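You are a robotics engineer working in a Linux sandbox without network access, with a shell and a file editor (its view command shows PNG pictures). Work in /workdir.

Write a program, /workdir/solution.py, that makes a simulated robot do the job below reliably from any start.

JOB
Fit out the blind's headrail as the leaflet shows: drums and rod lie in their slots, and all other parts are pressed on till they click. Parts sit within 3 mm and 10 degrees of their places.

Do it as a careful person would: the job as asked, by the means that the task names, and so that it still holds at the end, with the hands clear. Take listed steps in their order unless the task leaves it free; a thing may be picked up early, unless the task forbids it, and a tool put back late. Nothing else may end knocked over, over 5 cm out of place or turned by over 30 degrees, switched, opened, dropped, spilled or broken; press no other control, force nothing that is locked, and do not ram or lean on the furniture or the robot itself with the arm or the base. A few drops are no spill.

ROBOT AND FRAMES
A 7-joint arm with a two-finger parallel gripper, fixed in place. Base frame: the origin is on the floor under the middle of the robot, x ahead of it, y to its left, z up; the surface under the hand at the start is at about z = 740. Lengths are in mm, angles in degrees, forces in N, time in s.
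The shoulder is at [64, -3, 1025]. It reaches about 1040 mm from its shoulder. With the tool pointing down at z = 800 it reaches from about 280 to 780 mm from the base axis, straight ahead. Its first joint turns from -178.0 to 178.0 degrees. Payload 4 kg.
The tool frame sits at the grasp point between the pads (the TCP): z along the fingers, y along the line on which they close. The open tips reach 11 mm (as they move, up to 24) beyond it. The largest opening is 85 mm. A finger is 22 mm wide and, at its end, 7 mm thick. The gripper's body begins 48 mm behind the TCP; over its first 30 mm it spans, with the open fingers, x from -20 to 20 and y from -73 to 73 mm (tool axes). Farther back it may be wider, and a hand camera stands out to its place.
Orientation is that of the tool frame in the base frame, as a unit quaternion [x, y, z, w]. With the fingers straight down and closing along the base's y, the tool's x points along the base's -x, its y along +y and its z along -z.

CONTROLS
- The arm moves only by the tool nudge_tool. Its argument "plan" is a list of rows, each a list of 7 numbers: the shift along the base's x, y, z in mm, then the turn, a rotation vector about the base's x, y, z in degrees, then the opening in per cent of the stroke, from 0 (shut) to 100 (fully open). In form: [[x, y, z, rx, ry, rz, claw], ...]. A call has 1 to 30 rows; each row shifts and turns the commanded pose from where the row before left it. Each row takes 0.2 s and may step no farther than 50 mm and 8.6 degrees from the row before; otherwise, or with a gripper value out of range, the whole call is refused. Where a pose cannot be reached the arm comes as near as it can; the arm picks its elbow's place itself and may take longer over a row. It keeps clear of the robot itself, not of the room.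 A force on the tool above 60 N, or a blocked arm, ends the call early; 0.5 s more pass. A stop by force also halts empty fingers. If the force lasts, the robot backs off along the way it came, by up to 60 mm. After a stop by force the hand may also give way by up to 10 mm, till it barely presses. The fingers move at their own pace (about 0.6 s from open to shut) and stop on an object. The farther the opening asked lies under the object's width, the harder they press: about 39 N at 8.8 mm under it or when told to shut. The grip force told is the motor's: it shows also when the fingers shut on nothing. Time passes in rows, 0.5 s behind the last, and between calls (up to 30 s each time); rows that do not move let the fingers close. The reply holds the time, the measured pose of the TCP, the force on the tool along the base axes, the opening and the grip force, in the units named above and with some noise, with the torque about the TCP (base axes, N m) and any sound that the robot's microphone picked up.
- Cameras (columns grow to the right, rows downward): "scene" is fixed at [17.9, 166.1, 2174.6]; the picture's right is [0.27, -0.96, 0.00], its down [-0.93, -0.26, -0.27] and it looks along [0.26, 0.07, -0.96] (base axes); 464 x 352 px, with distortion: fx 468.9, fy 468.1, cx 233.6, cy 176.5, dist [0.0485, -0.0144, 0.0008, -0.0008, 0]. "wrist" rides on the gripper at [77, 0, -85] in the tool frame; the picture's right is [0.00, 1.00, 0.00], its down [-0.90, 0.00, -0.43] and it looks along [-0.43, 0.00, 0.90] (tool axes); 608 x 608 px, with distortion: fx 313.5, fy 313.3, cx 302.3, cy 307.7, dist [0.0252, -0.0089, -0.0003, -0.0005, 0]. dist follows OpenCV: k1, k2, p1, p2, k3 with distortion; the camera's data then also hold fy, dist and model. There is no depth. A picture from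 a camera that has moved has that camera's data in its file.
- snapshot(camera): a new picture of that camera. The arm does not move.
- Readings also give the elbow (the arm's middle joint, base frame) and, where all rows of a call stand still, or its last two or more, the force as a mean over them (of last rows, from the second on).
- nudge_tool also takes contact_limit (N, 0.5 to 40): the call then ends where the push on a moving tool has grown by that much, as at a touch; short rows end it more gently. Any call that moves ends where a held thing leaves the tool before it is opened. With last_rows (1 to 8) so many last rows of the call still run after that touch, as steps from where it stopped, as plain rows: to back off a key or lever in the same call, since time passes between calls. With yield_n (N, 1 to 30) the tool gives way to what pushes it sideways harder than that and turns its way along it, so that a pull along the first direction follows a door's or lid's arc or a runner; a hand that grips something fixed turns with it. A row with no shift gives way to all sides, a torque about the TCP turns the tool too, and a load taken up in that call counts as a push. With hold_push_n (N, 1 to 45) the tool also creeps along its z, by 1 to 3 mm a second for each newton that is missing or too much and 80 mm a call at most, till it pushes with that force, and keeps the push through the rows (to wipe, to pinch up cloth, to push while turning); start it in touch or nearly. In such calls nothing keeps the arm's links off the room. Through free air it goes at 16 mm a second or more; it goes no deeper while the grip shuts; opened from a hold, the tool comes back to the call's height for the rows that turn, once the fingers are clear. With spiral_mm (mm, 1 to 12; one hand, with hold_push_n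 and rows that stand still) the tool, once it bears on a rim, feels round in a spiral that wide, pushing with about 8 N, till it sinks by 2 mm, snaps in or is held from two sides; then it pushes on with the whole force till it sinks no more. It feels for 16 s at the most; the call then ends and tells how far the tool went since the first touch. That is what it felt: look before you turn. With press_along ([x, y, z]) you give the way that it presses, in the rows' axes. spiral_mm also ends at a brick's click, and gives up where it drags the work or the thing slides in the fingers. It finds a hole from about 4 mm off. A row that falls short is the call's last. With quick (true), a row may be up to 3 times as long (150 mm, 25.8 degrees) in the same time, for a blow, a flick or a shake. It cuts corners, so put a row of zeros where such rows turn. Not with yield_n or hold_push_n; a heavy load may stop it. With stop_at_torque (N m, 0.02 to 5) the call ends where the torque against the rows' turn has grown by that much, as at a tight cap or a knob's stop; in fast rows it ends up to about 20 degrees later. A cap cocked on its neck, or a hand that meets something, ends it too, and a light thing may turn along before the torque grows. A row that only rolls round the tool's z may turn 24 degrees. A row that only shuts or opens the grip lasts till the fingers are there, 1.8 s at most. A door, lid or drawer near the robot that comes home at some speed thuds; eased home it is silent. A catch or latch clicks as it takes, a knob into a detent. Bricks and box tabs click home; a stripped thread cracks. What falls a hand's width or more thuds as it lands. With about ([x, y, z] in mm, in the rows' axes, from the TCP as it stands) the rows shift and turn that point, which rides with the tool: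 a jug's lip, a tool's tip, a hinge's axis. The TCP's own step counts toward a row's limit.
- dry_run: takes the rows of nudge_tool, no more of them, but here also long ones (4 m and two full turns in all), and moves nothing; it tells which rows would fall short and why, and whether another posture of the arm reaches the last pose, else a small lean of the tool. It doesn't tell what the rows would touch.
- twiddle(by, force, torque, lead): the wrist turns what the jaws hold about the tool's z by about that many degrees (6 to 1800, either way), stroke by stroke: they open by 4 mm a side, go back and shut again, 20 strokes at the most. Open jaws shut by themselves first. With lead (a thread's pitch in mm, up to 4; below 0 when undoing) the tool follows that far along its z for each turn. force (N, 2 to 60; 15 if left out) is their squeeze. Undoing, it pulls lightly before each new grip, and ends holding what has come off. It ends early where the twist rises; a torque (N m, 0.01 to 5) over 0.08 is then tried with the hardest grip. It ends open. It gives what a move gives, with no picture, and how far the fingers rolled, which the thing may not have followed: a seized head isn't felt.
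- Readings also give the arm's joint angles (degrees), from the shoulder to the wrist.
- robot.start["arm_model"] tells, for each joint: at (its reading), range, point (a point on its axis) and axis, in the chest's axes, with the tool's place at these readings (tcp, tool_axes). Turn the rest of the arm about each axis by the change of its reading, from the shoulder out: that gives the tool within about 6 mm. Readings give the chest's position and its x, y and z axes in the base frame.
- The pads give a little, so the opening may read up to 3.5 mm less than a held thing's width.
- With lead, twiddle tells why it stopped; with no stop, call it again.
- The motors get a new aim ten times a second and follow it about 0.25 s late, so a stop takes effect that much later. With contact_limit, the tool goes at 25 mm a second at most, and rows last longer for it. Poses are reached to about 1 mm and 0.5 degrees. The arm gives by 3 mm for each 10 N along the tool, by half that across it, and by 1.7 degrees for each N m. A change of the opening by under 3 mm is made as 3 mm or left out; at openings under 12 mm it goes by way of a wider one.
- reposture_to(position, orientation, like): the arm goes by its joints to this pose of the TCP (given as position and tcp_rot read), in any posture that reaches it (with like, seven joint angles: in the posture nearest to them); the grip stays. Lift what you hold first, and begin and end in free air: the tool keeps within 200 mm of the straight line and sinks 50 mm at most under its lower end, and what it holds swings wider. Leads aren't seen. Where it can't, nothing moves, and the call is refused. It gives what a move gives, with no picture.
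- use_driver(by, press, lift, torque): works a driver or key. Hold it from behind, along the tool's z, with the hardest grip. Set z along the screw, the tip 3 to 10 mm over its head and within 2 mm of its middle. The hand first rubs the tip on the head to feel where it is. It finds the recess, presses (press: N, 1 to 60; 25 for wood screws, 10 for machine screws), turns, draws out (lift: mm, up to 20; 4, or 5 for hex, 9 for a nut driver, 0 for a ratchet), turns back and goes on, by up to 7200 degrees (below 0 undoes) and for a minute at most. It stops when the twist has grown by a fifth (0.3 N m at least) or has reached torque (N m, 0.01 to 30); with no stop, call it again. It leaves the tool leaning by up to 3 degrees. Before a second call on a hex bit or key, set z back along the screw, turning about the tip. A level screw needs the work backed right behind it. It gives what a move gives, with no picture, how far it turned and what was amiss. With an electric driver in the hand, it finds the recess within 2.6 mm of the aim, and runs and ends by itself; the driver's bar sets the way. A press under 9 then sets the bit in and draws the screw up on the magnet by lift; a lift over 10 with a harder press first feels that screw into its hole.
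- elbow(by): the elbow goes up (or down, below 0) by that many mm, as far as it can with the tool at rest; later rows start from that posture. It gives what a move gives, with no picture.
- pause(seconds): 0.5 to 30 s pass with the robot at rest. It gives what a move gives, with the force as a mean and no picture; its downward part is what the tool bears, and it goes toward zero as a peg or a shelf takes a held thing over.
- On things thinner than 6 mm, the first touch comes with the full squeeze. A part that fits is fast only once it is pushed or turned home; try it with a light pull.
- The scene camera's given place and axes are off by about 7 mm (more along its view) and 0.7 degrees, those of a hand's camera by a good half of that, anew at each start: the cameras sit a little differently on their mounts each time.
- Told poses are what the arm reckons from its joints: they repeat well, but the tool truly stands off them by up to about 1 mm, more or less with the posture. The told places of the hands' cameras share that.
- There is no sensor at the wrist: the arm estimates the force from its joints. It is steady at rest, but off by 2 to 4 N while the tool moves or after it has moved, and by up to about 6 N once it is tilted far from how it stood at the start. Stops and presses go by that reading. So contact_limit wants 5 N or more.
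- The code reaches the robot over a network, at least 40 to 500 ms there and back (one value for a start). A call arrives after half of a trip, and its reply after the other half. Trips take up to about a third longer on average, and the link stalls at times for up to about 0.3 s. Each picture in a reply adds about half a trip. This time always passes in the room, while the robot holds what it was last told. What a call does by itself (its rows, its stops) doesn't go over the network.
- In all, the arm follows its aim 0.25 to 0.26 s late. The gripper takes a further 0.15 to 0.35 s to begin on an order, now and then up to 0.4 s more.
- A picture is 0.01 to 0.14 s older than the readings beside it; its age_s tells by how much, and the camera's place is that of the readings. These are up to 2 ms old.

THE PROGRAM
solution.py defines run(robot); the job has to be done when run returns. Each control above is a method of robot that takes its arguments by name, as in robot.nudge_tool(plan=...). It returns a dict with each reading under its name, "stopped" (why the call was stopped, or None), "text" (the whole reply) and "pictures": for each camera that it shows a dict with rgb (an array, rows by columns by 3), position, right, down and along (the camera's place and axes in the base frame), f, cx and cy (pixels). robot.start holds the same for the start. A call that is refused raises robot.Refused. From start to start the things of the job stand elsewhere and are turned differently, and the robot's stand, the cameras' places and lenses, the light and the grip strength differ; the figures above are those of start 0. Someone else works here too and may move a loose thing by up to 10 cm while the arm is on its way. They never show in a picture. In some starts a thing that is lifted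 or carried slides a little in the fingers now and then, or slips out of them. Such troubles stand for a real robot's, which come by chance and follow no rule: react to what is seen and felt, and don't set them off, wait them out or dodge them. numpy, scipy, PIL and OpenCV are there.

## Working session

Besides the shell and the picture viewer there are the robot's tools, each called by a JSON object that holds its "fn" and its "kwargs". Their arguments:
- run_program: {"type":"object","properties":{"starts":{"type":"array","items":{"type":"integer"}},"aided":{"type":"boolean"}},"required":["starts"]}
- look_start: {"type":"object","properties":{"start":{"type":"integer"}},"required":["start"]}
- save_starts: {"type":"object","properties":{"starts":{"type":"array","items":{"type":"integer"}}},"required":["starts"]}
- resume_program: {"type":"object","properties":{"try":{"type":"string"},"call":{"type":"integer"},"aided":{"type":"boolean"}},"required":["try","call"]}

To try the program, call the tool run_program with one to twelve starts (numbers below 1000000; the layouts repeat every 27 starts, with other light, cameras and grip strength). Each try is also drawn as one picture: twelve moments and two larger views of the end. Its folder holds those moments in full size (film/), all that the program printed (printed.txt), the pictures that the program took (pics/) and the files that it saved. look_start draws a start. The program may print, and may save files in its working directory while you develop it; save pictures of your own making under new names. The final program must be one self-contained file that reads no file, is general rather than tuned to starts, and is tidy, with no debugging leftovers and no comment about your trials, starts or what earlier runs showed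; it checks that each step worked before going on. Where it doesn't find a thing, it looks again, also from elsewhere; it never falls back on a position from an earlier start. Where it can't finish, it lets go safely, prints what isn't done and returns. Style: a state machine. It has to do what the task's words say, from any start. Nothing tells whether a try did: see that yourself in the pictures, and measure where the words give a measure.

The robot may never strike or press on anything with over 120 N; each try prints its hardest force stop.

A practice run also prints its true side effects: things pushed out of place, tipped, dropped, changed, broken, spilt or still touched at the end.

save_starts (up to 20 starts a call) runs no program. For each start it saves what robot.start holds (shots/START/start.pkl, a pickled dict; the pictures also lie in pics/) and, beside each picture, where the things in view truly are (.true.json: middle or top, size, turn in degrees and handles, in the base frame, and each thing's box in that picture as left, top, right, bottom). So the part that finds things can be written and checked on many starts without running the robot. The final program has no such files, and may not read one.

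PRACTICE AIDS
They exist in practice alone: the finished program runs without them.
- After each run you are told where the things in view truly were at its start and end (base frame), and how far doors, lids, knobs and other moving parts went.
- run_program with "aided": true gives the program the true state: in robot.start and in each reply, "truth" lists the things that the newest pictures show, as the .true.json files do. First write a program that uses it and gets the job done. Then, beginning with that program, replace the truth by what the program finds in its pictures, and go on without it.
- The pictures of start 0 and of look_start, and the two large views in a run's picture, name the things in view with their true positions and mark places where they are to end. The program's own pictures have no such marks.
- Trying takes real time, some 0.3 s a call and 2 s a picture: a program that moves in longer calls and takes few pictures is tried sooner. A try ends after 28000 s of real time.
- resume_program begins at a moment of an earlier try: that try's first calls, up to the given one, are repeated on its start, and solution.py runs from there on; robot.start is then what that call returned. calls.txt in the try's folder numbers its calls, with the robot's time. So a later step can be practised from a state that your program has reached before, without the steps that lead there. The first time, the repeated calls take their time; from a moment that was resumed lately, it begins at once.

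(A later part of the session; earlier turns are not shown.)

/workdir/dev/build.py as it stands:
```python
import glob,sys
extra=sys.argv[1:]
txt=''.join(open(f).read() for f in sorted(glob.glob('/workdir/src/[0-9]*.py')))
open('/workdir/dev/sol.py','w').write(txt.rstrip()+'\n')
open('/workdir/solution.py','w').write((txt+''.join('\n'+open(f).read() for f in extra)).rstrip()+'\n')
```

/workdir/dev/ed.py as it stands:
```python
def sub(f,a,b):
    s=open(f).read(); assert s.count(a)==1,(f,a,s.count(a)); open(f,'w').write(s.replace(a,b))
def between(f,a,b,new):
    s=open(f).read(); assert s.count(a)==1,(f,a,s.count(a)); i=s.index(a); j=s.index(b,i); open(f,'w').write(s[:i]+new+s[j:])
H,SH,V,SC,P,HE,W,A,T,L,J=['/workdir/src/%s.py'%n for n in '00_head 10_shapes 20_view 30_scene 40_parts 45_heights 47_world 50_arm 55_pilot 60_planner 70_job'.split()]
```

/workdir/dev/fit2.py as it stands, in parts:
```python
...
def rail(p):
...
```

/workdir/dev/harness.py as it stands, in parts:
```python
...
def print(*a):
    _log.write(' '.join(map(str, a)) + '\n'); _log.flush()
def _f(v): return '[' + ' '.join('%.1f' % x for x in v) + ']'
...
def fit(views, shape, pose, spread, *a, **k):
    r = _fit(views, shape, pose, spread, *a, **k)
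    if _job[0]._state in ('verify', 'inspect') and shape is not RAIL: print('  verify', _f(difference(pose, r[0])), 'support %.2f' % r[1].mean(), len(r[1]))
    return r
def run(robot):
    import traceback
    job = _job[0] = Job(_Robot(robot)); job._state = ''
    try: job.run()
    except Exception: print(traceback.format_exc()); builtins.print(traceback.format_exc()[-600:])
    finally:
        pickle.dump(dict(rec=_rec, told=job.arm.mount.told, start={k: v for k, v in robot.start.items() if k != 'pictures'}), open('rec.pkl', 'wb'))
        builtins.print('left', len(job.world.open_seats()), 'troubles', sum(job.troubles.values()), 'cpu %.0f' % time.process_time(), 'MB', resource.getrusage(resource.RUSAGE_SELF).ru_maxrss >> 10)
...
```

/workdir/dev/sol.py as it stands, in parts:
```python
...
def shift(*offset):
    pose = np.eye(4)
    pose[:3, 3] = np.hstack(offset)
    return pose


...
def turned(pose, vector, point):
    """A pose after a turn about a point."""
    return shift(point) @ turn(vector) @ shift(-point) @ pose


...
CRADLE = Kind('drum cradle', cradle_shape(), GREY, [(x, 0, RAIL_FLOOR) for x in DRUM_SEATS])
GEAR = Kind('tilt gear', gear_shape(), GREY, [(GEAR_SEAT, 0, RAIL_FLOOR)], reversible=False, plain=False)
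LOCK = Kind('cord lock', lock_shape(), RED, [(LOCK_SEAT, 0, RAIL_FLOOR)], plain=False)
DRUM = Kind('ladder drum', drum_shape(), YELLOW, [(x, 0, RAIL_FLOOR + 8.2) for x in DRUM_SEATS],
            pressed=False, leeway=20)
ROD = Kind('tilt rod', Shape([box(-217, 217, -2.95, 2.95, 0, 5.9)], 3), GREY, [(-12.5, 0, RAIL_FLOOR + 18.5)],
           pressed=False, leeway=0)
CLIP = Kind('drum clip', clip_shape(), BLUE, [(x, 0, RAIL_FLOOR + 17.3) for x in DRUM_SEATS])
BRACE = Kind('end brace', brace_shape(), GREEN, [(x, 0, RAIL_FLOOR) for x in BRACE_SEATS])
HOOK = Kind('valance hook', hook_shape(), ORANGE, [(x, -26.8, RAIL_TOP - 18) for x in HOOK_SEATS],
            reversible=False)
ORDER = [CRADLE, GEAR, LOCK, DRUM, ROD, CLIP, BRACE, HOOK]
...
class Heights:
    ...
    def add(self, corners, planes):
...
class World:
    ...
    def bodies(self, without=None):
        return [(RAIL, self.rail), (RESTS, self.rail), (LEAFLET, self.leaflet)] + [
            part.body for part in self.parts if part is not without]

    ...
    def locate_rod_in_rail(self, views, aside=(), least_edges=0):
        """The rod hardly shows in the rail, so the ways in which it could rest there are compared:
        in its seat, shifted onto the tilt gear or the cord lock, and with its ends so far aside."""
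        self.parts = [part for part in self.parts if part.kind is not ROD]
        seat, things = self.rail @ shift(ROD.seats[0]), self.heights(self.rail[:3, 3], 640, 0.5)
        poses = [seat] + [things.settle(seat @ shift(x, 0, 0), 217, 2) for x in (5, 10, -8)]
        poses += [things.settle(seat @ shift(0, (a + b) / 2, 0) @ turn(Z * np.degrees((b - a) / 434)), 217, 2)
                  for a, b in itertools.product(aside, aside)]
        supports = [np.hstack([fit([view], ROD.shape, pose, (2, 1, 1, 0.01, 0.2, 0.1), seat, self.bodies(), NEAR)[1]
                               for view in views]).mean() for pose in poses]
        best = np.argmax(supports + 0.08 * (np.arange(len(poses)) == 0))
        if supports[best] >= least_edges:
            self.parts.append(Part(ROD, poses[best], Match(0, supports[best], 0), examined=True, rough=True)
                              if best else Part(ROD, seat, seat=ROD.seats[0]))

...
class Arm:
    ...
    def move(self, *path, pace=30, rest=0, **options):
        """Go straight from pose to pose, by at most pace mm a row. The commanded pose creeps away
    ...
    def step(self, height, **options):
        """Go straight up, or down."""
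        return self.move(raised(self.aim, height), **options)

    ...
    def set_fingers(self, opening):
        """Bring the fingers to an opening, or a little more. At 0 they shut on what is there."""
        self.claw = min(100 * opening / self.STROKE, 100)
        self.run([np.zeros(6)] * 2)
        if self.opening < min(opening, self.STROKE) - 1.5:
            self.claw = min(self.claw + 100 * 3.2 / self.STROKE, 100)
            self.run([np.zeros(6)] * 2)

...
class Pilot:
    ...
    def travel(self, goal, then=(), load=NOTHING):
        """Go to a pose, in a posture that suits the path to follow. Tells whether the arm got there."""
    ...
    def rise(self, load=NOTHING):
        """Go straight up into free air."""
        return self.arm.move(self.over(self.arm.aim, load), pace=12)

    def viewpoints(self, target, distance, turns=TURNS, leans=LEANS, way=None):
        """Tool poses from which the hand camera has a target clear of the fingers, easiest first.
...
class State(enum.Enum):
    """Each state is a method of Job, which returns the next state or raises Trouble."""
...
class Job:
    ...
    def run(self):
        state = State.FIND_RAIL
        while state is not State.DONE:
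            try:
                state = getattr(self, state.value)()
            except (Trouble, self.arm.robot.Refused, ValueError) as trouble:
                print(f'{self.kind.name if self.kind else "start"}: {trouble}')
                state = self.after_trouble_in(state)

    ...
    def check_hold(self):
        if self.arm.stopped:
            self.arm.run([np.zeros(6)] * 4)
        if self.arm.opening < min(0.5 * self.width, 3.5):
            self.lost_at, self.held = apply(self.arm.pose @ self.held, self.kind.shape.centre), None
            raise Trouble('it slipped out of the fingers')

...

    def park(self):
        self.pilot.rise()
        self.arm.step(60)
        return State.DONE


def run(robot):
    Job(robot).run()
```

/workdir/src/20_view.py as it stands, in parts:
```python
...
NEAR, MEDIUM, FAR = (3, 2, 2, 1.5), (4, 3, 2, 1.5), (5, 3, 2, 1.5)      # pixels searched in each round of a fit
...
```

{"fn": "run_program", "kwargs": {"starts": [200,201,202,203,204,205]}}

```text
start 200: the program ran to its end; ended at 2018 s after 989 calls; force stops 0; side effects: none; picture: runs/027_start200/film.png
truly, at the start (base frame, mm): ladder drum middle [539.0, 79.0, 753.0], turned -89.0 degrees; ladder drum middle [397.0, 235.0, 753.0], turned -12.0 degrees; ladder drum middle [748.0, -133.0, 753.0], turned -130.0 degrees; tilt rod middle [702.0, 120.0, 759.0], turned -90.0 degrees; drum cradle middle [455.0, 67.0, 755.0], turned -136.0 degrees; drum cradle middle [622.0, 528.0, 755.0], turned 94.0 degrees; drum cradle middle [554.0, 567.0, 755.0], turned -177.0 degrees; tilt gear middle [756.0, 374.0, 755.0], turned -71.0 degrees; cord lock middle [475.0, -131.0, 756.0], turned -179.0 degrees; drum clip middle [648.0, 35.0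, 752.0], turned -165.0 degrees; drum clip middle [712.0, 450.0, 752.0], turned 44.0 degrees; drum clip middle [465.0, 263.0, 752.0], turned -128.0 degrees; end brace middle [436.0, -23.0, 747.0], turned 26.0 degrees; end brace middle [512.0, 417.0, 747.0], turned -46.0 degrees; valance hook middle [415.0, -194.0, 750.0], turned 90.0 degrees; valance hook middle [644.0, -79.0, 750.0], turned 59.0 degrees
truly, at the end (base frame, mm): ladder drum middle [595.0, -34.0, 780.0], turned 90.0 degrees; tilt rod middle [595.0, 133.0, 779.0], turned 90.0 degrees; drum cradle middle [595.0, 275.0, 773.0], turned 90.0 degrees; drum cradle middle [595.0, 120.0, 773.0], turned -90.0 degrees; drum cradle middle [595.0, -35.0, 773.0], turned -91.0 degrees; tilt gear middle [595.0, 342.0, 781.0], turned -90.0 degrees; cord lock middle [595.0, -104.0, 781.0], turned 90.0 degrees; drum clip middle [595.0, 121.0, 792.0], turned -90.0 degrees; drum clip middle [595.0, -34.0, 792.0], turned -90.0 degrees; drum clip middle [595.0, 276.0, 792.0], turned -90.0 degrees; end brace middle [595.0, 389.0, 782.0], turned -90.0 degrees; end brace middle [595.0, -149.0, 782.0], turned 90.0 degrees; valance hook middle [562.0, -75.0, 793.0], turned -90.0 degrees; valance hook middle [561.0, 315.0, 793.0], turned -90.0 degrees; valance hook middle [561.0, 170.0, 793.0], turned -90.0 degrees; leaflet middle [933.0, 119.0, 873.0], turned -86.0 degrees

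start 201: the program ran to its end; ended at 2314 s after 1082 calls; force stops 0; side effects: none; picture: runs/027_start201/film.png
truly, at the start (base frame, mm): ladder drum middle [628.0, 95.0, 753.0], turned -62.0 degrees; ladder drum middle [881.0, -105.0, 753.0], turned -56.0 degrees; ladder drum middle [687.0, 8.0, 753.0], turned -149.0 degrees; tilt rod middle [694.0, 298.0, 759.0], turned -45.0 degrees; drum cradle middle [542.0, 211.0, 755.0], turned -76.0 degrees; drum cradle middle [291.0, 411.0, 755.0], turned -105.0 degrees; drum cradle middle [660.0, 259.0, 755.0], turned -130.0 degrees; tilt gear middle [440.0, 476.0, 755.0], turned -38.0 degrees; cord lock middle [886.0, 84.0, 756.0], turned 72.0 degrees; drum clip middle [424.0, 341.0, 752.0], turned -40.0 degrees; drum clip middle [319.0, 281.0, 752.0], turned 22.0 degrees; drum clip middle [534.0, 394.0, 752.0], turned -95.0 degrees; end brace middle [582.0, -42.0, 747.0], turned -53.0 degrees; end brace middle [452.0, 76.0, 747.0], turned -133.0 degrees; valance hook middle [793.0, 127.0, 750.0], turned -25.0 degrees; valance hook middle [711.0, 221.0, 750.0], turned -26.0 degrees
truly, at the end (base frame, mm): ladder drum middle [509.0, 333.0, 780.0], turned -45.0 degrees; ladder drum middle [728.0, 114.0, 780.0], turned -44.0 degrees; tilt rod middle [611.0, 231.0, 779.0], turned -45.0 degrees; drum cradle middle [509.0, 332.0, 773.0], turned -45.0 degrees; drum cradle middle [728.0, 113.0, 773.0], turned 135.0 degrees; drum cradle middle [619.0, 223.0, 773.0], turned 135.0 degrees; tilt gear middle [462.0, 380.0, 781.0], turned -45.0 degrees; cord lock middle [777.0, 64.0, 781.0], turned 135.0 degrees; drum clip middle [728.0, 114.0, 792.0], turned -44.0 degrees; drum clip middle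 [618.0, 223.0, 792.0], turned -45.0 degrees; drum clip middle [509.0, 333.0, 792.0], turned -45.0 degrees; end brace middle [809.0, 33.0, 782.0], turned 135.0 degrees; end brace middle [429.0, 413.0, 782.0], turned 135.0 degrees; valance hook middle [733.0, 61.0, 793.0], turned -45.0 degrees; valance hook middle [457.0, 337.0, 793.0], turned -45.0 degrees; valance hook middle [560.0, 234.0, 793.0], turned -45.0 degrees
valance hook: the hand cannot get round it

start 202: the program ran to its end; ended at 1985 s after 971 calls; force stops 0; side effects: none; picture: runs/027_start202/film.png
truly, at the start (base frame, mm): ladder drum middle [519.0, 121.0, 753.0], turned 112.0 degrees; ladder drum middle [501.0, 405.0, 753.0], turned -25.0 degrees; ladder drum middle [503.0, 197.0, 753.0], turned 76.0 degrees; tilt rod middle [553.0, 440.0, 759.0], turned -45.0 degrees; drum cradle middle [348.0, 560.0, 755.0], turned 44.0 degrees; drum cradle middle [207.0, 426.0, 755.0], turned 135.0 degrees; drum cradle middle [288.0, 347.0, 755.0], turned -128.0 degrees; tilt gear middle [232.0, 615.0, 755.0], turned -46.0 degrees; cord lock middle [419.0, 119.0, 756.0], turned 0.0 degrees; drum clip middle [361.0, 712.0, 752.0], turned 68.0 degrees; drum clip middle [136.0, 532.0, 752.0], turned 108.0 degrees; drum clip middle [270.0, 497.0, 752.0], turned -176.0 degrees; end brace middle [389.0, 219.0, 747.0], turned 112.0 degrees; end brace middle [332.0, 276.0, 747.0], turned -64.0 degrees; valance hook middle [707.0, 113.0, 750.0], turned -69.0 degrees; valance hook middle [615.0, 54.0, 750.0], turned 62.0 degrees
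truly, at the end (base frame, mm): ladder drum middle [587.0, 255.0, 780.0], turned 135.0 degrees; tilt rod middle [469.0, 373.0, 779.0], turned -45.0 degrees; drum cradle middle [587.0, 255.0, 773.0], turned -45.0 degrees; drum cradle middle [368.0, 474.0, 773.0], turned 135.0 degrees; tilt gear middle [320.0, 521.0, 781.0], turned -45.0 degrees; cord lock middle [636.0, 206.0, 781.0], turned -45.0 degrees; drum clip middle [587.0, 255.0, 792.0], turned -45.0 degrees; drum clip middle [368.0, 474.0, 792.0], turned -45.0 degrees; end brace middle [668.0, 174.0, 782.0], turned -45.0 degrees; end brace middle [287.0, 554.0, 782.0], turned -45.0 degrees; valance hook middle [316.0, 478.0, 793.0], turned -45.0 degrees; valance hook middle [592.0, 203.0, 793.0], turned -45.0 degrees; leaflet middle [670.0, 587.0, 873.0], turned -44.0 degrees
drum cradle: it has moved
valance hook: it has moved

start 203: the program ran to its end; ended at 2186 s after 1005 calls; force stops 0; side effects: none; picture: runs/027_start203/film.png
truly, at the start (base frame, mm): ladder drum middle [420.0, 191.0, 753.0], turned -46.0 degrees; ladder drum middle [543.0, 169.0, 753.0], turned -15.0 degrees; ladder drum middle [562.0, 75.0, 753.0], turned -180.0 degrees; tilt rod middle [518.0, 475.0, 759.0], turned -45.0 degrees; drum cradle middle [151.0, 583.0, 755.0], turned -70.0 degrees; drum cradle middle [215.0, 697.0, 755.0], turned -36.0 degrees; drum cradle middle [475.0, 450.0, 755.0], turned 107.0 degrees; tilt gear middle [211.0, 525.0, 755.0], turned -172.0 degrees; cord lock middle [772.0, 177.0, 756.0], turned -152.0 degrees; drum clip middle [267.0, 632.0, 752.0], turned -132.0 degrees; drum clip middle [348.0, 381.0, 752.0], turned 131.0 degrees; drum clip middle [232.0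, 785.0, 752.0], turned -154.0 degrees; end brace middle [394.0, 297.0, 747.0], turned 122.0 degrees; end brace middle [194.0, 403.0, 747.0], turned 134.0 degrees; valance hook middle [849.0, 328.0, 750.0], turned -85.0 degrees; valance hook middle [359.0, 237.0, 750.0], turned -42.0 degrees
truly, at the end (base frame, mm): ladder drum middle [332.0, 509.0, 780.0], turned -45.0 degrees; ladder drum middle [442.0, 400.0, 780.0], turned 135.0 degrees; ladder drum middle [552.0, 290.0, 780.0], turned -45.0 degrees; tilt rod middle [433.0, 409.0, 779.0], turned 135.0 degrees; drum cradle middle [442.0, 400.0, 773.0], turned 135.0 degrees; drum cradle middle [552.0, 290.0, 773.0], turned 135.0 degrees; drum cradle middle [332.0, 509.0, 773.0], turned 135.0 degrees; tilt gear middle [285.0, 556.0, 781.0], turned -45.0 degrees; cord lock middle [600.0, 241.0, 781.0], turned -45.0 degrees; drum clip middle [442.0, 400.0, 792.0], turned -45.0 degrees; drum clip middle [332.0, 509.0, 792.0], turned 135.0 degrees; drum clip middle [552.0, 290.0, 792.0], turned -45.0 degrees; end brace middle [632.0, 209.0, 782.0], turned -45.0 degrees; end brace middle [252.0, 590.0, 782.0], turned -45.0 degrees; valance hook middle [556.0, 238.0, 793.0], turned -45.0 degrees; valance hook middle [280.0, 514.0, 793.0], turned -45.0 degrees

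start 204: the program ran to its end; ended at 1911 s after 878 calls; force stops 0; side effects: none; picture: runs/027_start204/film.png
truly, at the start (base frame, mm): ladder drum middle [459.0, 187.0, 753.0], turned 138.0 degrees; ladder drum middle [517.0, -24.0, 753.0], turned 78.0 degrees; ladder drum middle [682.0, -63.0, 753.0], turned -6.0 degrees; tilt rod middle [518.0, 404.0, 759.0], turned -45.0 degrees; drum cradle middle [356.0, 124.0, 755.0], turned -96.0 degrees; drum cradle middle [167.0, 602.0, 755.0], turned -98.0 degrees; drum cradle middle [143.0, 439.0, 755.0], turned -135.0 degrees; tilt gear middle [273.0, 355.0, 755.0], turned -90.0 degrees; cord lock middle [488.0, 81.0, 756.0], turned -95.0 degrees; drum clip middle [323.0, 525.0, 752.0], turned 132.0 degrees; drum clip middle [113.0, 371.0, 752.0], turned 90.0 degrees; drum clip middle [400.0, 625.0, 752.0], turned 179.0 degrees; end brace middle [266.0, 243.0, 747.0], turned 48.0 degrees; end brace middle [415.0, 244.0, 747.0], turned 164.0 degrees; valance hook middle [786.0, 183.0, 750.0], turned -19.0 degrees; valance hook middle [624.0, 22.0, 750.0], turned -64.0 degrees
truly, at the end (base frame, mm): ladder drum middle [332.0, 439.0, 780.0], turned 135.0 degrees; ladder drum middle [442.0, 330.0, 780.0], turned 135.0 degrees; ladder drum middle [552.0, 220.0, 780.0], turned 135.0 degrees; tilt rod middle [433.0, 338.0, 779.0], turned 135.0 degrees; drum cradle middle [442.0, 329.0, 773.0], turned 135.0 degrees; drum cradle middle [552.0, 219.0, 773.0], turned 135.0 degrees; drum cradle middle [332.0, 438.0, 773.0], turned 135.0 degrees; tilt gear middle [285.0, 486.0, 781.0], turned -45.0 degrees; cord lock middle [600.0, 170.0, 781.0], turned -45.0 degrees; drum clip middle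 [332.0, 439.0, 792.0], turned -45.0 degrees; drum clip middle [552.0, 220.0, 792.0], turned -45.0 degrees; drum clip middle [442.0, 330.0, 792.0], turned -45.0 degrees; end brace middle [252.0, 519.0, 782.0], turned -45.0 degrees; end brace middle [632.0, 139.0, 782.0], turned -45.0 degrees; valance hook middle [556.0, 167.0, 793.0], turned -45.0 degrees; valance hook middle [383.0, 340.0, 793.0], turned -45.0 degrees

start 205: the program ran to its end; ended at 2317 s after 1005 calls; force stops 0; side effects: none; picture: runs/027_start205/film.png
truly, at the start (base frame, mm): ladder drum middle [300.0, -305.0, 753.0], turned 42.0 degrees; ladder drum middle [197.0, -533.0, 753.0], turned 11.0 degrees; ladder drum middle [121.0, -443.0, 753.0], turned -10.0 degrees; tilt rod middle [369.0, -624.0, 759.0], turned -135.0 degrees; drum cradle middle [479.0, -268.0, 755.0], turned -6.0 degrees; drum cradle middle [545.0, -530.0, 755.0], turned -53.0 degrees; drum cradle middle [400.0, -227.0, 755.0], turned -138.0 degrees; tilt gear middle [643.0, -399.0, 755.0], turned 79.0 degrees; cord lock middle [70.0, -601.0, 756.0], turned -50.0 degrees; drum clip middle [361.0, -370.0, 752.0], turned 57.0 degrees; drum clip middle [509.0, -197.0, 752.0], turned -116.0 degrees; drum clip middle [299.0, -460.0, 752.0], turned -117.0 degrees; end brace middle [456.0, -477.0, 764.0], turned 8.0 degrees; end brace middle [197.0, -400.0, 747.0], turned 119.0 degrees; valance hook middle [103.0, -775.0, 750.0], turned -66.0 degrees; valance hook middle [298.0, -626.0, 750.0], turned -41.0 degrees
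truly, at the end (base frame, mm): ladder drum middle [183.0, -658.0, 780.0], turned -135.0 degrees; tilt rod middle [302.0, -540.0, 779.0], turned -135.0 degrees; drum cradle middle [293.0, -548.0, 773.0], turned 45.0 degrees; drum cradle middle [403.0, -438.0, 773.0], turned 45.0 degrees; drum cradle middle [184.0, -658.0, 773.0], turned 45.0 degrees; tilt gear middle [450.0, -391.0, 781.0], turned -135.0 degrees; cord lock middle [135.0, -706.0, 781.0], turned 45.0 degrees; drum clip middle [403.0, -439.0, 792.0], turned -135.0 degrees; drum clip middle [183.0, -658.0, 792.0], turned -135.0 degrees; drum clip middle [294.0, -549.0, 792.0], turned -135.0 degrees; end brace middle [484.0, -358.0, 782.0], turned -135.0 degrees; end brace middle [103.0, -738.0, 782.0], turned -135.0 degrees; valance hook middle [305.0, -489.0, 793.0], turned -135.0 degrees; valance hook middle [408.0, -387.0, 793.0], turned -135.0 degrees; valance hook middle [132.0, -662.0, 793.0], turned -135.0 degrees; leaflet middle [452.0, -845.0, 873.0], turned -129.0 degrees
tilt gear: it has moved
ladder drum: it does not lie where it was seen
ladder drum: it does not lie where it was seen
```

View /workdir/runs/027_start202/film.png

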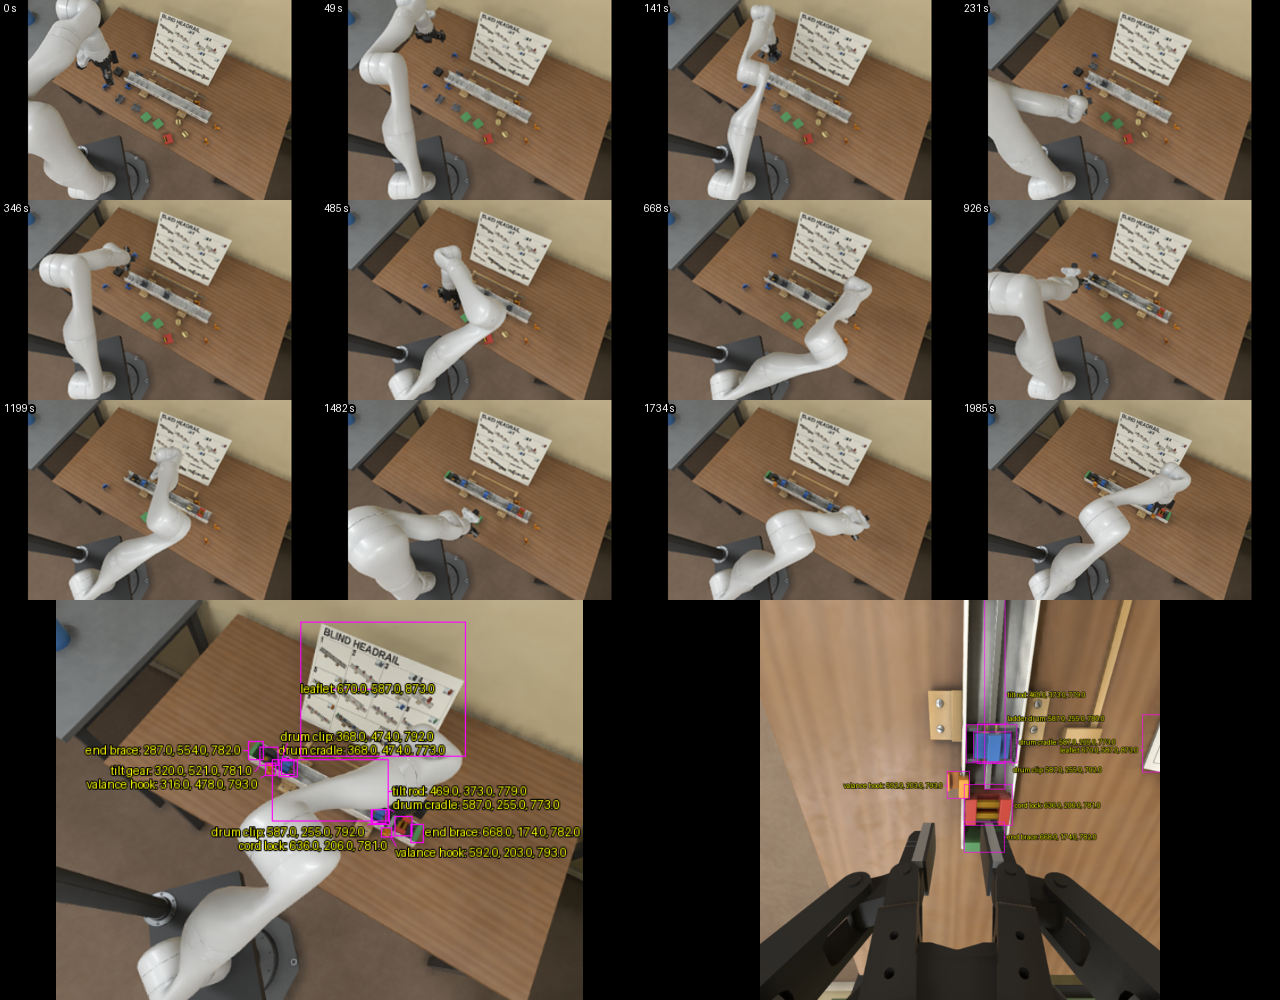

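```bash
cd /workdir; ls runs/027_start202/ runs/027_start202/film; ls runs/027_start202/pics | tail -4; for d in runs/027*; do echo $d snaps $(grep -o "snap\b" $d/calls.txt | wc -l) pops $(grep -c "pop" $d/calls.txt) thud $(grep -c thud $d/calls.txt); done; tail -5 runs/027_start202/calls.txt | cut -c1-300
```

```text
runs/027_start202/:
calls.txt
film
film.png
pics
printed.txt
solution.py

runs/027_start202/film:
00_0s.png
01_49s.png
02_141s.png
03_231s.png
04_346s.png
05_485s.png
06_668s.png
07_926s.png
08_1199s.png
09_1482s.png
10_1734s.png
11_1985s.png
992_wrist.json
992_wrist.png
997_wrist.json
997_wrist.png
runs/027_start200 snaps 0 pops 0 thud 0
runs/027_start201 snaps 0 pops 0 thud 0
runs/027_start202 snaps 0 pops 0 thud 0
runs/027_start203 snaps 0 pops 0 thud 0
runs/027_start204 snaps 0 pops 0 thud 0
runs/027_start205 snaps 0 pops 0 thud 0
967 1981.8 s nudge_tool
968 1983.2 s nudge_tool
969 1983.2 s snapshot
970 1984.1 s nudge_tool
971 1985.2 s nudge_tool
```

```bash
cd /workdir/dev; export OMP_NUM_THREADS=1; python3 - <<'E'
from ed import *
sub(J,"""    def park(self):
        self.pilot.rise()
        self.arm.step(60)
        return State.DONE
""","""    def park(self):
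        \"\"\"Take the hand well clear, to where it overlooks the work.\"\"\"
        self.pilot.rise()
        self.arm.step(60)
        if self.world.leaflet is not None:
            for pose in self.pilot.viewpoints(self.world.rail[:3, 3], 360, way=self.world.rail[:3, 1]):
                if self.pilot.travel(pose):
                    break
        return State.DONE
""")
sub(J,"except (Trouble, self.arm.robot.Refused, ValueError) as trouble:","except (Trouble, self.arm.robot.Refused, ValueError, IndexError, cv2.error) as trouble:")
sub(W,"""        supports = [np.hstack([fit([view], ROD.shape, pose, (2, 1, 1, 0.01, 0.2, 0.1), seat, self.bodies(), NEAR)[1]
                               for view in views]).mean() for pose in poses]
""","""        spread = (2, 1, 1, 0.01, 0.2, 0.1)
        supports = [np.hstack([fit([view], ROD.shape, pose, spread, seat, self.bodies(), NEAR)[1]
                               for view in views]).mean() for pose in poses]
""")
E
cat > stress3.py <<'E'
# ---- practice: drop the rod on the table, and stop once it is in
_done = set()
_ca = Job.carry
def _car(self):
    if self.kind is ROD and not _done:
        _done.add(1)
        rng = np.random.default_rng([int(abs(self.world.rail[0, 3]) * 0.2), int(abs(self.world.leaflet[1, 3]) * .1)])
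        off = self.world.rail[:3, :2] @ [rng.uniform(-30, 30), rng.choice([28, 30, 32])]
        print('DROP ROD', _f(off)); self.arm.move(turned(shift(off) @ self.arm.aim, Z * rng.uniform(-1, 1), self.arm.aim[:3, 3]))
        self.arm.set_fingers(self.width + 5); self.arm.run([np.zeros(6)] * 3); self.arm.set_fingers(0); self.check_hold()
    return _ca(self)
Job.carry = _car
ORDER[:] = [ROD, CRADLE, GEAR, LOCK, DRUM, CLIP, BRACE, HOOK]
_lu = Job.line_up
def _l(self):
    print('ROD IN HAND OVER SEAT'); return State.GIVE_UP
Job.line_up = _l
E
cd /workdir; python3 dev/build.py dev/harness.py dev/stress3.py; cat runs/027_start205/printed.txt
```

```text
tilt gear: it has moved
ladder drum: it does not lie where it was seen
ladder drum: it does not lie where it was seen
```

{"fn": "run_program", "kwargs": {"starts": [171,172,173,175], "aided": true}}

```text
start 171: the program ran to its end; ended at 226 s after 93 calls; force stops 0; side effects: none; picture: runs/028_start171/film.png
truly, at the start (base frame, mm): ladder drum middle [518.0, 122.0, 753.0], turned -125.0 degrees; ladder drum middle [391.0, 142.0, 753.0], turned 168.0 degrees; ladder drum middle [468.0, 199.0, 753.0], turned -165.0 degrees; tilt rod middle [553.0, 369.0, 759.0], turned -45.0 degrees; drum cradle middle [288.0, 257.0, 755.0], turned 141.0 degrees; drum cradle middle [162.0, 339.0, 755.0], turned 123.0 degrees; drum cradle middle [202.0, 479.0, 755.0], turned -91.0 degrees; tilt gear middle [340.0, 536.0, 755.0], turned 112.0 degrees; cord lock middle [450.0, 54.0, 756.0], turned 147.0 degrees; drum clip middle [207.0, 649.0, 752.0], turned -61.0 degrees; drum clip middle [349.0, 237.0, 752.0], turned -168.0 degrees; drum clip middle [521.0, 663.0, 752.0], turned 101.0 degrees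; end brace middle [113.0, 449.0, 747.0], turned 55.0 degrees; end brace middle [234.0, 316.0, 747.0], turned -148.0 degrees; valance hook middle [410.0, 259.0, 750.0], turned -86.0 degrees; valance hook middle [890.0, 90.0, 750.0], turned -48.0 degrees
truly, at the end (base frame, mm): ladder drum middle [518.0, 122.0, 753.0], turned -125.0 degrees; ladder drum middle [391.0, 142.0, 753.0], turned 168.0 degrees; ladder drum middle [468.0, 199.0, 753.0], turned -165.0 degrees; tilt rod middle [553.0, 370.0, 759.0], turned -45.0 degrees; drum cradle middle [288.0, 257.0, 755.0], turned 141.0 degrees; drum cradle middle [162.0, 339.0, 755.0], turned 123.0 degrees; drum cradle middle [202.0, 479.0, 755.0], turned -91.0 degrees; tilt gear middle [340.0, 536.0, 755.0], turned 112.0 degrees; cord lock middle [450.0, 54.0, 756.0], turned 147.0 degrees; drum clip middle [207.0, 649.0, 752.0], turned -61.0 degrees; drum clip middle [349.0, 237.0, 752.0], turned -168.0 degrees; drum clip middle [521.0, 663.0, 752.0], turned 101.0 degrees; end brace middle [113.0, 449.0, 747.0], turned 55.0 degrees; end brace middle [234.0, 316.0, 747.0], turned -148.0 degrees; valance hook middle [410.0, 259.0, 750.0], turned -86.0 degrees; valance hook middle [890.0, 90.0, 750.0], turned -48.0 degrees
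left 17 troubles 2 cpu 66 MB 458

start 172: the program ran to its end; ended at 444 s after 155 calls; force stops 0; side effects: none; picture: runs/028_start172/film.png
truly, at the start (base frame, mm): ladder drum middle [648.0, 343.0, 753.0], turned 114.0 degrees; ladder drum middle [440.0, 199.0, 753.0], turned 141.0 degrees; ladder drum middle [408.0, 267.0, 753.0], turned 76.0 degrees; tilt rod middle [553.0, 369.0, 759.0], turned -45.0 degrees; drum cradle middle [360.0, 491.0, 755.0], turned 54.0 degrees; drum cradle middle [122.0, 473.0, 755.0], turned 30.0 degrees; drum cradle middle [325.0, 622.0, 755.0], turned -128.0 degrees; tilt gear middle [414.0, 625.0, 755.0], turned 26.0 degrees; cord lock middle [650.0, 15.0, 756.0], turned -58.0 degrees; drum clip middle [298.0, 544.0, 752.0], turned 57.0 degrees; drum clip middle [220.0, 276.0, 752.0], turned 92.0 degrees; drum clip middle [195.0, 445.0, 752.0], turned -48.0 degrees; end brace middle [288.0, 392.0, 747.0], turned 174.0 degrees; end brace middle [486.0, 94.0, 747.0], turned 155.0 degrees; valance hook middle [765.0, -61.0, 750.0], turned 107.0 degrees; valance hook middle [667.0, 184.0, 750.0], turned -1.0 degrees
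truly, at the end (base frame, mm): ladder drum middle [694.0, 396.0, 753.0], turned -106.0 degrees; ladder drum middle [440.0, 199.0, 753.0], turned 141.0 degrees; ladder drum middle [408.0, 267.0, 753.0], turned 76.0 degrees; tilt rod middle [588.0, 372.0, 743.0], turned -45.0 degrees; drum cradle middle [360.0, 491.0, 755.0], turned 54.0 degrees; drum cradle middle [122.0, 473.0, 755.0], turned 30.0 degrees; drum cradle middle [325.0, 622.0, 755.0], turned -128.0 degrees; cord lock middle [650.0, 15.0, 756.0], turned -58.0 degrees; drum clip middle [298.0, 544.0, 752.0], turned 57.0 degrees; drum clip middle [220.0, 276.0, 752.0], turned 92.0 degrees; drum clip middle [195.0, 445.0, 752.0], turned -48.0 degrees; end brace middle [288.0, 392.0, 747.0], turned 174.0 degrees; end brace middle [486.0, 94.0, 747.0], turned 155.0 degrees; valance hook middle [765.0, -61.0, 750.0], turned 107.0 degrees; valance hook middle [667.0, 184.0, 750.0], turned -1.0 degrees; valance hook middle [558.0, 24.0, 750.0], turned 51.0 degrees
left 17 troubles 14 cpu 190 MB 458

start 173: the program ran to its end; ended at 240 s after 94 calls; force stops 0; side effects: none; picture: runs/028_start173/film.png
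truly, at the start (base frame, mm): ladder drum middle [539.0, 79.0, 753.0], turned -89.0 degrees; ladder drum middle [398.0, 235.0, 753.0], turned -12.0 degrees; ladder drum middle [748.0, -133.0, 753.0], turned -130.0 degrees; tilt rod middle [702.0, 120.0, 759.0], turned -90.0 degrees; drum cradle middle [455.0, 67.0, 755.0], turned -136.0 degrees; drum cradle middle [622.0, 527.0, 755.0], turned 94.0 degrees; drum cradle middle [554.0, 567.0, 755.0], turned -177.0 degrees; tilt gear middle [756.0, 373.0, 755.0], turned -71.0 degrees; cord lock middle [475.0, -131.0, 756.0], turned -179.0 degrees; drum clip middle [648.0, 35.0, 752.0], turned -165.0 degrees; drum clip middle [713.0, 449.0, 752.0], turned 44.0 degrees; drum clip middle [465.0, 262.0, 752.0], turned -128.0 degrees; end brace middle [436.0, -23.0, 747.0], turned 26.0 degrees; end brace middle [512.0, 417.0, 747.0], turned -46.0 degrees; valance hook middle [415.0, -195.0, 750.0], turned 90.0 degrees; valance hook middle [644.0, -79.0, 750.0], turned 59.0 degrees
truly, at the end (base frame, mm): ladder drum middle [539.0, 79.0, 753.0], turned -89.0 degrees; ladder drum middle [398.0, 235.0, 753.0], turned -12.0 degrees; ladder drum middle [748.0, -133.0, 753.0], turned -130.0 degrees; tilt rod middle [702.0, 119.0, 759.0], turned 90.0 degrees; drum cradle middle [455.0, 67.0, 755.0], turned -136.0 degrees; drum cradle middle [622.0, 527.0, 755.0], turned 94.0 degrees; drum cradle middle [554.0, 567.0, 755.0], turned -177.0 degrees; tilt gear middle [756.0, 373.0, 755.0], turned -117.0 degrees; cord lock middle [475.0, -131.0, 756.0], turned -179.0 degrees; drum clip middle [648.0, 35.0, 752.0], turned -165.0 degrees; drum clip middle [713.0, 449.0, 752.0], turned 44.0 degrees; drum clip middle [465.0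, 262.0, 752.0], turned -128.0 degrees; end brace middle [436.0, -23.0, 747.0], turned 26.0 degrees; end brace middle [512.0, 417.0, 747.0], turned -46.0 degrees; valance hook middle [415.0, -195.0, 750.0], turned 90.0 degrees; valance hook middle [644.0, -79.0, 750.0], turned 59.0 degrees
left 17 troubles 2 cpu 70 MB 457

start 175: the program ran to its end; ended at 455 s after 155 calls; force stops 0; side effects: none; picture: runs/028_start175/film.png
truly, at the start (base frame, mm): ladder drum middle [519.0, 121.0, 753.0], turned 112.0 degrees; ladder drum middle [501.0, 405.0, 753.0], turned -25.0 degrees; ladder drum middle [503.0, 197.0, 753.0], turned 76.0 degrees; tilt rod middle [553.0, 440.0, 759.0], turned -45.0 degrees; drum cradle middle [348.0, 560.0, 755.0], turned 44.0 degrees; drum cradle middle [207.0, 426.0, 755.0], turned 135.0 degrees; drum cradle middle [288.0, 347.0, 755.0], turned -128.0 degrees; tilt gear middle [232.0, 615.0, 755.0], turned -46.0 degrees; cord lock middle [419.0, 119.0, 756.0], turned 0.0 degrees; drum clip middle [361.0, 712.0, 752.0], turned 68.0 degrees; drum clip middle [136.0, 532.0, 752.0], turned 108.0 degrees; drum clip middle [270.0, 497.0, 752.0], turned -176.0 degrees; end brace middle [389.0, 219.0, 747.0], turned 112.0 degrees; end brace middle [332.0, 276.0, 747.0], turned -64.0 degrees; valance hook middle [707.0, 113.0, 750.0], turned -69.0 degrees; valance hook middle [615.0, 54.0, 750.0], turned 62.0 degrees
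truly, at the end (base frame, mm): ladder drum middle [519.0, 121.0, 753.0], turned 112.0 degrees; ladder drum middle [501.0, 405.0, 753.0], turned -25.0 degrees; ladder drum middle [503.0, 197.0, 753.0], turned 76.0 degrees; tilt rod middle [565.0, 474.0, 743.0], turned -45.0 degrees; drum cradle middle [348.0, 560.0, 755.0], turned 44.0 degrees; drum cradle middle [207.0, 426.0, 755.0], turned 135.0 degrees; drum cradle middle [288.0, 347.0, 755.0], turned -128.0 degrees; tilt gear middle [232.0, 615.0, 755.0], turned -46.0 degrees; cord lock middle [419.0, 119.0, 756.0], turned 0.0 degrees; drum clip middle [361.0, 712.0, 752.0], turned 68.0 degrees; drum clip middle [136.0, 532.0, 752.0], turned 108.0 degrees; drum clip middle [270.0, 497.0, 752.0], turned -176.0 degrees; end brace middle [389.0, 219.0, 747.0], turned 112.0 degrees; end brace middle [332.0, 276.0, 747.0], turned -64.0 degrees; valance hook middle [707.0, 113.0, 750.0], turned -69.0 degrees; valance hook middle [615.0, 54.0, 750.0], turned 62.0 degrees
left 17 troubles 14 cpu 198 MB 457
```

```bash
cd /workdir; for s in 171 172 173 175; do echo == $s; grep -v "^    \|^CHOOSE\|^  cpu" runs/028_start$s/log.txt | cut -c1-120 | sed -n 3,24p | tr '\n' ';' ; echo; done; grep -n "^DRAG" -A12 runs/028_start171/log.txt | cut -c1-160 | head -30
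```

```text
== 171
EXAMINE t=47 tilt rod (-12.5, 0, 36.5);APPROACH t=88 tilt rod (-12.5, 0, 36.5);  plan seat axis [0.0 1.0 0.0] lean 0>0 tip [0.0 0.0 -1.5] w5.9 slack 16 flat edges 0.84 path 5;GRASP t=98 tilt rod (-12.5, 0, 36.5);DROP ROD [1.4 43.8 0.0];tilt rod: it slipped out of the fingers;RECOVER t=113 tilt rod (-12.5, 0, 36.5);EXAMINE t=118 tilt rod (-12.5, 0, 36.5);APPROACH t=129 tilt rod (-12.5, 0, 36.5);  plan seat axis [0.0 1.0 0.0] lean 0>0 tip [0.0 0.0 -1.5] w5.9 slack 16 flat edges 0.80 path 5;DRAG t=129 tilt rod (-12.5, 0, 36.5);tilt rod: the hand cannot get round it;RECOVER t=156 tilt rod (-12.5, 0, 36.5);EXAMINE t=158 tilt rod (-12.5, 0, 36.5);APPROACH t=170 tilt rod (-12.5, 0, 36.5);  plan seat axis [0.0 1.0 0.0] lean 10>10 tip [20.5 0.0 4.1] w5.9 slack 16 flat edges 0.78 path 6;GRASP t=183 tilt rod (-12.5, 0, 36.5);CARRY t=194 tilt rod (-12.5, 0, 36.5);  track [-0.0 -0.1 0.0 0.0 0.1 0.2] edges 0.83 colour -0.21;ROD IN HAND OVER SEAT;GIVE_UP t=196 tilt rod (-12.5, 0, 36.5);Not done: tilt rod, drum cradle, drum cradle, drum cradle, tilt gear, cord lock, ladder drum, ladder drum, ladder drum, ;
== 172
EXAMINE t=48 tilt rod (-12.5, 0, 36.5);APPROACH t=90 tilt rod (-12.5, 0, 36.5);  plan seat axis [0.0 1.0 0.0] lean 0>0 tip [0.0 0.0 -1.5] w5.9 slack 16 flat edges 0.79 path 5;GRASP t=100 tilt rod (-12.5, 0, 36.5);DROP ROD [37.1 5.3 0.1];tilt rod: it slipped out of the fingers;RECOVER t=116 tilt rod (-12.5, 0, 36.5);EXAMINE t=123 tilt rod (-12.5, 0, 36.5);APPROACH t=134 tilt rod (-12.5, 0, 36.5);  plan seat axis [0.0 1.0 0.0] lean 0>0 tip [0.0 0.0 -1.5] w5.9 slack 16 flat edges 0.84 path 5;DRAG t=134 tilt rod (-12.5, 0, 36.5);tilt rod: the hand cannot get round it;RECOVER t=145 tilt rod (-12.5, 0, 36.5);EXAMINE t=147 tilt rod (-12.5, 0, 36.5);APPROACH t=158 tilt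 rod (-12.5, 0, 36.5);  plan seat axis [0.0 1.0 0.0] lean 0>0 tip [0.0 0.0 -1.5] w5.9 slack 16 flat edges 0.79 path 5;DRAG t=158 tilt rod (-12.5, 0, 36.5);tilt rod: the hand cannot get round it;RECOVER t=169 tilt rod (-12.5, 0, 36.5);EXAMINE t=171 tilt rod (-12.5, 0, 36.5);APPROACH t=181 tilt rod (-12.5, 0, 36.5);  plan seat axis [0.0 1.0 0.0] lean 0>0 tip [0.0 0.0 -1.5] w5.9 slack 16 flat edges 0.81 path 5;
== 173
EXAMINE t=50 tilt rod (-12.5, 0, 36.5);APPROACH t=91 tilt rod (-12.5, 0, 36.5);  plan seat axis [0.0 1.0 0.0] lean 0>0 tip [0.0 0.0 -1.5] w5.9 slack 16 flat edges 0.84 path 16;GRASP t=102 tilt rod (-12.5, 0, 36.5);DROP ROD [32.0 9.8 0.0];tilt rod: it slipped out of the fingers;RECOVER t=117 tilt rod (-12.5, 0, 36.5);EXAMINE t=124 tilt rod (-12.5, 0, 36.5);APPROACH t=134 tilt rod (-12.5, 0, 36.5);  plan seat axis [0.0 1.0 0.0] lean 0>0 tip [0.0 0.0 -1.5] w5.9 slack 16 flat edges 0.81 path 16;DRAG t=134 tilt rod (-12.5, 0, 36.5);tilt rod: the hand cannot get round it;RECOVER t=159 tilt rod (-12.5, 0, 36.5);EXAMINE t=160 tilt rod (-12.5, 0, 36.5);APPROACH t=172 tilt rod (-12.5, 0, 36.5);  plan seat axis [0.0 1.0 0.0] lean 10>10 tip [-22.5 0.0 3.7] w5.9 slack 9 flat edges 0.86 path 16;GRASP t=187 tilt rod (-12.5, 0, 36.5);CARRY t=199 tilt rod (-12.5, 0, 36.5);  track [-0.0 -0.3 -0.0 0.0 -0.1 0.2] edges 0.81 colour -0.01;ROD IN HAND OVER SEAT;GIVE_UP t=209 tilt rod (-12.5, 0, 36.5);Not done: tilt rod, drum cradle, drum cradle, drum cradle, tilt gear, cord lock, ladder drum, ladder drum, ladder drum, ;
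== 175
EXAMINE t=53 tilt rod (-12.5, 0, 36.5);APPROACH t=95 tilt rod (-12.5, 0, 36.5);  plan seat axis [0.0 1.0 0.0] lean 0>0 tip [0.0 0.0 -1.5] w5.9 slack 16 flat edges 0.86 path 5;GRASP t=106 tilt rod (-12.5, 0, 36.5);DROP ROD [11.5 33.7 0.0];tilt rod: it slipped out of the fingers;RECOVER t=123 tilt rod (-12.5, 0, 36.5);EXAMINE t=128 tilt rod (-12.5, 0, 36.5);APPROACH t=140 tilt rod (-12.5, 0, 36.5);  plan seat axis [0.0 1.0 0.0] lean 0>0 tip [0.0 0.0 -1.5] w5.9 slack 16 flat edges 0.75 path 5;DRAG t=140 tilt rod (-12.5, 0, 36.5);tilt rod: the hand cannot get round it;RECOVER t=151 tilt rod (-12.5, 0, 36.5);EXAMINE t=154 tilt rod (-12.5, 0, 36.5);APPROACH t=164 tilt rod (-12.5, 0, 36.5);  plan seat axis [0.0 1.0 0.0] lean 0>0 tip [0.0 0.0 -1.5] w5.9 slack 16 flat edges 0.82 path 5;DRAG t=164 tilt rod (-12.5, 0, 36.5);tilt rod: the hand cannot get round it;RECOVER t=175 tilt rod (-12.5, 0, 36.5);EXAMINE t=178 tilt rod (-12.5, 0, 36.5);APPROACH t=188 tilt rod (-12.5, 0, 36.5);  plan seat axis [0.0 1.0 0.0] lean 0>0 tip [0.0 0.0 -1.5] w5.9 slack 16 flat edges 0.80 path 5;
69:DRAG t=129 tilt rod (-12.5, 0, 36.5)
70-    50 [0.0 0.0 0.0 0.0 0.0 0.0] c0 -> [644.3 261.5 862.6] F[-1.0 -1.1 1.2] o0.0 
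71-    51 [-92.0 159.5 -23.5 -5.7 -17.6 -84.6] c0 -> [552.0 420.8 838.8] F[1.6 -2.8 -1.7] o0.0 
72-    52 [0.4 -0.1 -60.0 0.1 0.0 0.2] c0 -> [552.2 420.7 779.0] F[-0.9 -2.1 0.7] o0.0 
73-    53 [0.1 -0.0 -12.1 0.0 0.0 0.0] c0 -> [552.2 420.8 771.8] F[-0.5 -1.4 1.6] o0.0 stopped in row 9: the force on the tool changed by as much as was asked; 
74-    54 [0.0 0.0 -1.5 0.0 0.0 0.0] c0 -> [552.3 420.8 771.7] F[-0.8 -1.9 4.0] o0.0 
75-    55 [-30.0 52.0 0.0 0.0 0.0 0.0] c0 -> [522.2 471.9 771.8] F[-1.1 -3.9 3.2] o0.0 
76-tilt rod: the hand cannot get round it
77-RECOVER t=156 tilt rod (-12.5, 0, 36.5)
78-    56 [0.0 0.0 67.6 0.0 0.0 0.0] c0 -> [522.5 472.2 838.1] F[0.6 -2.6 -2.1] o0.0 
79-CHOOSE t=158 tilt rod (-12.5, 0, 36.5)
80-EXAMINE t=158 tilt rod (-12.5, 0, 36.5)
81-    57 [-141.8 -150.2 163.5 -1.7 -12.8 105.5] c0 -> [379.1 322.6 1001.8] F[0.4 0.6 -2.3] o0.0 
```

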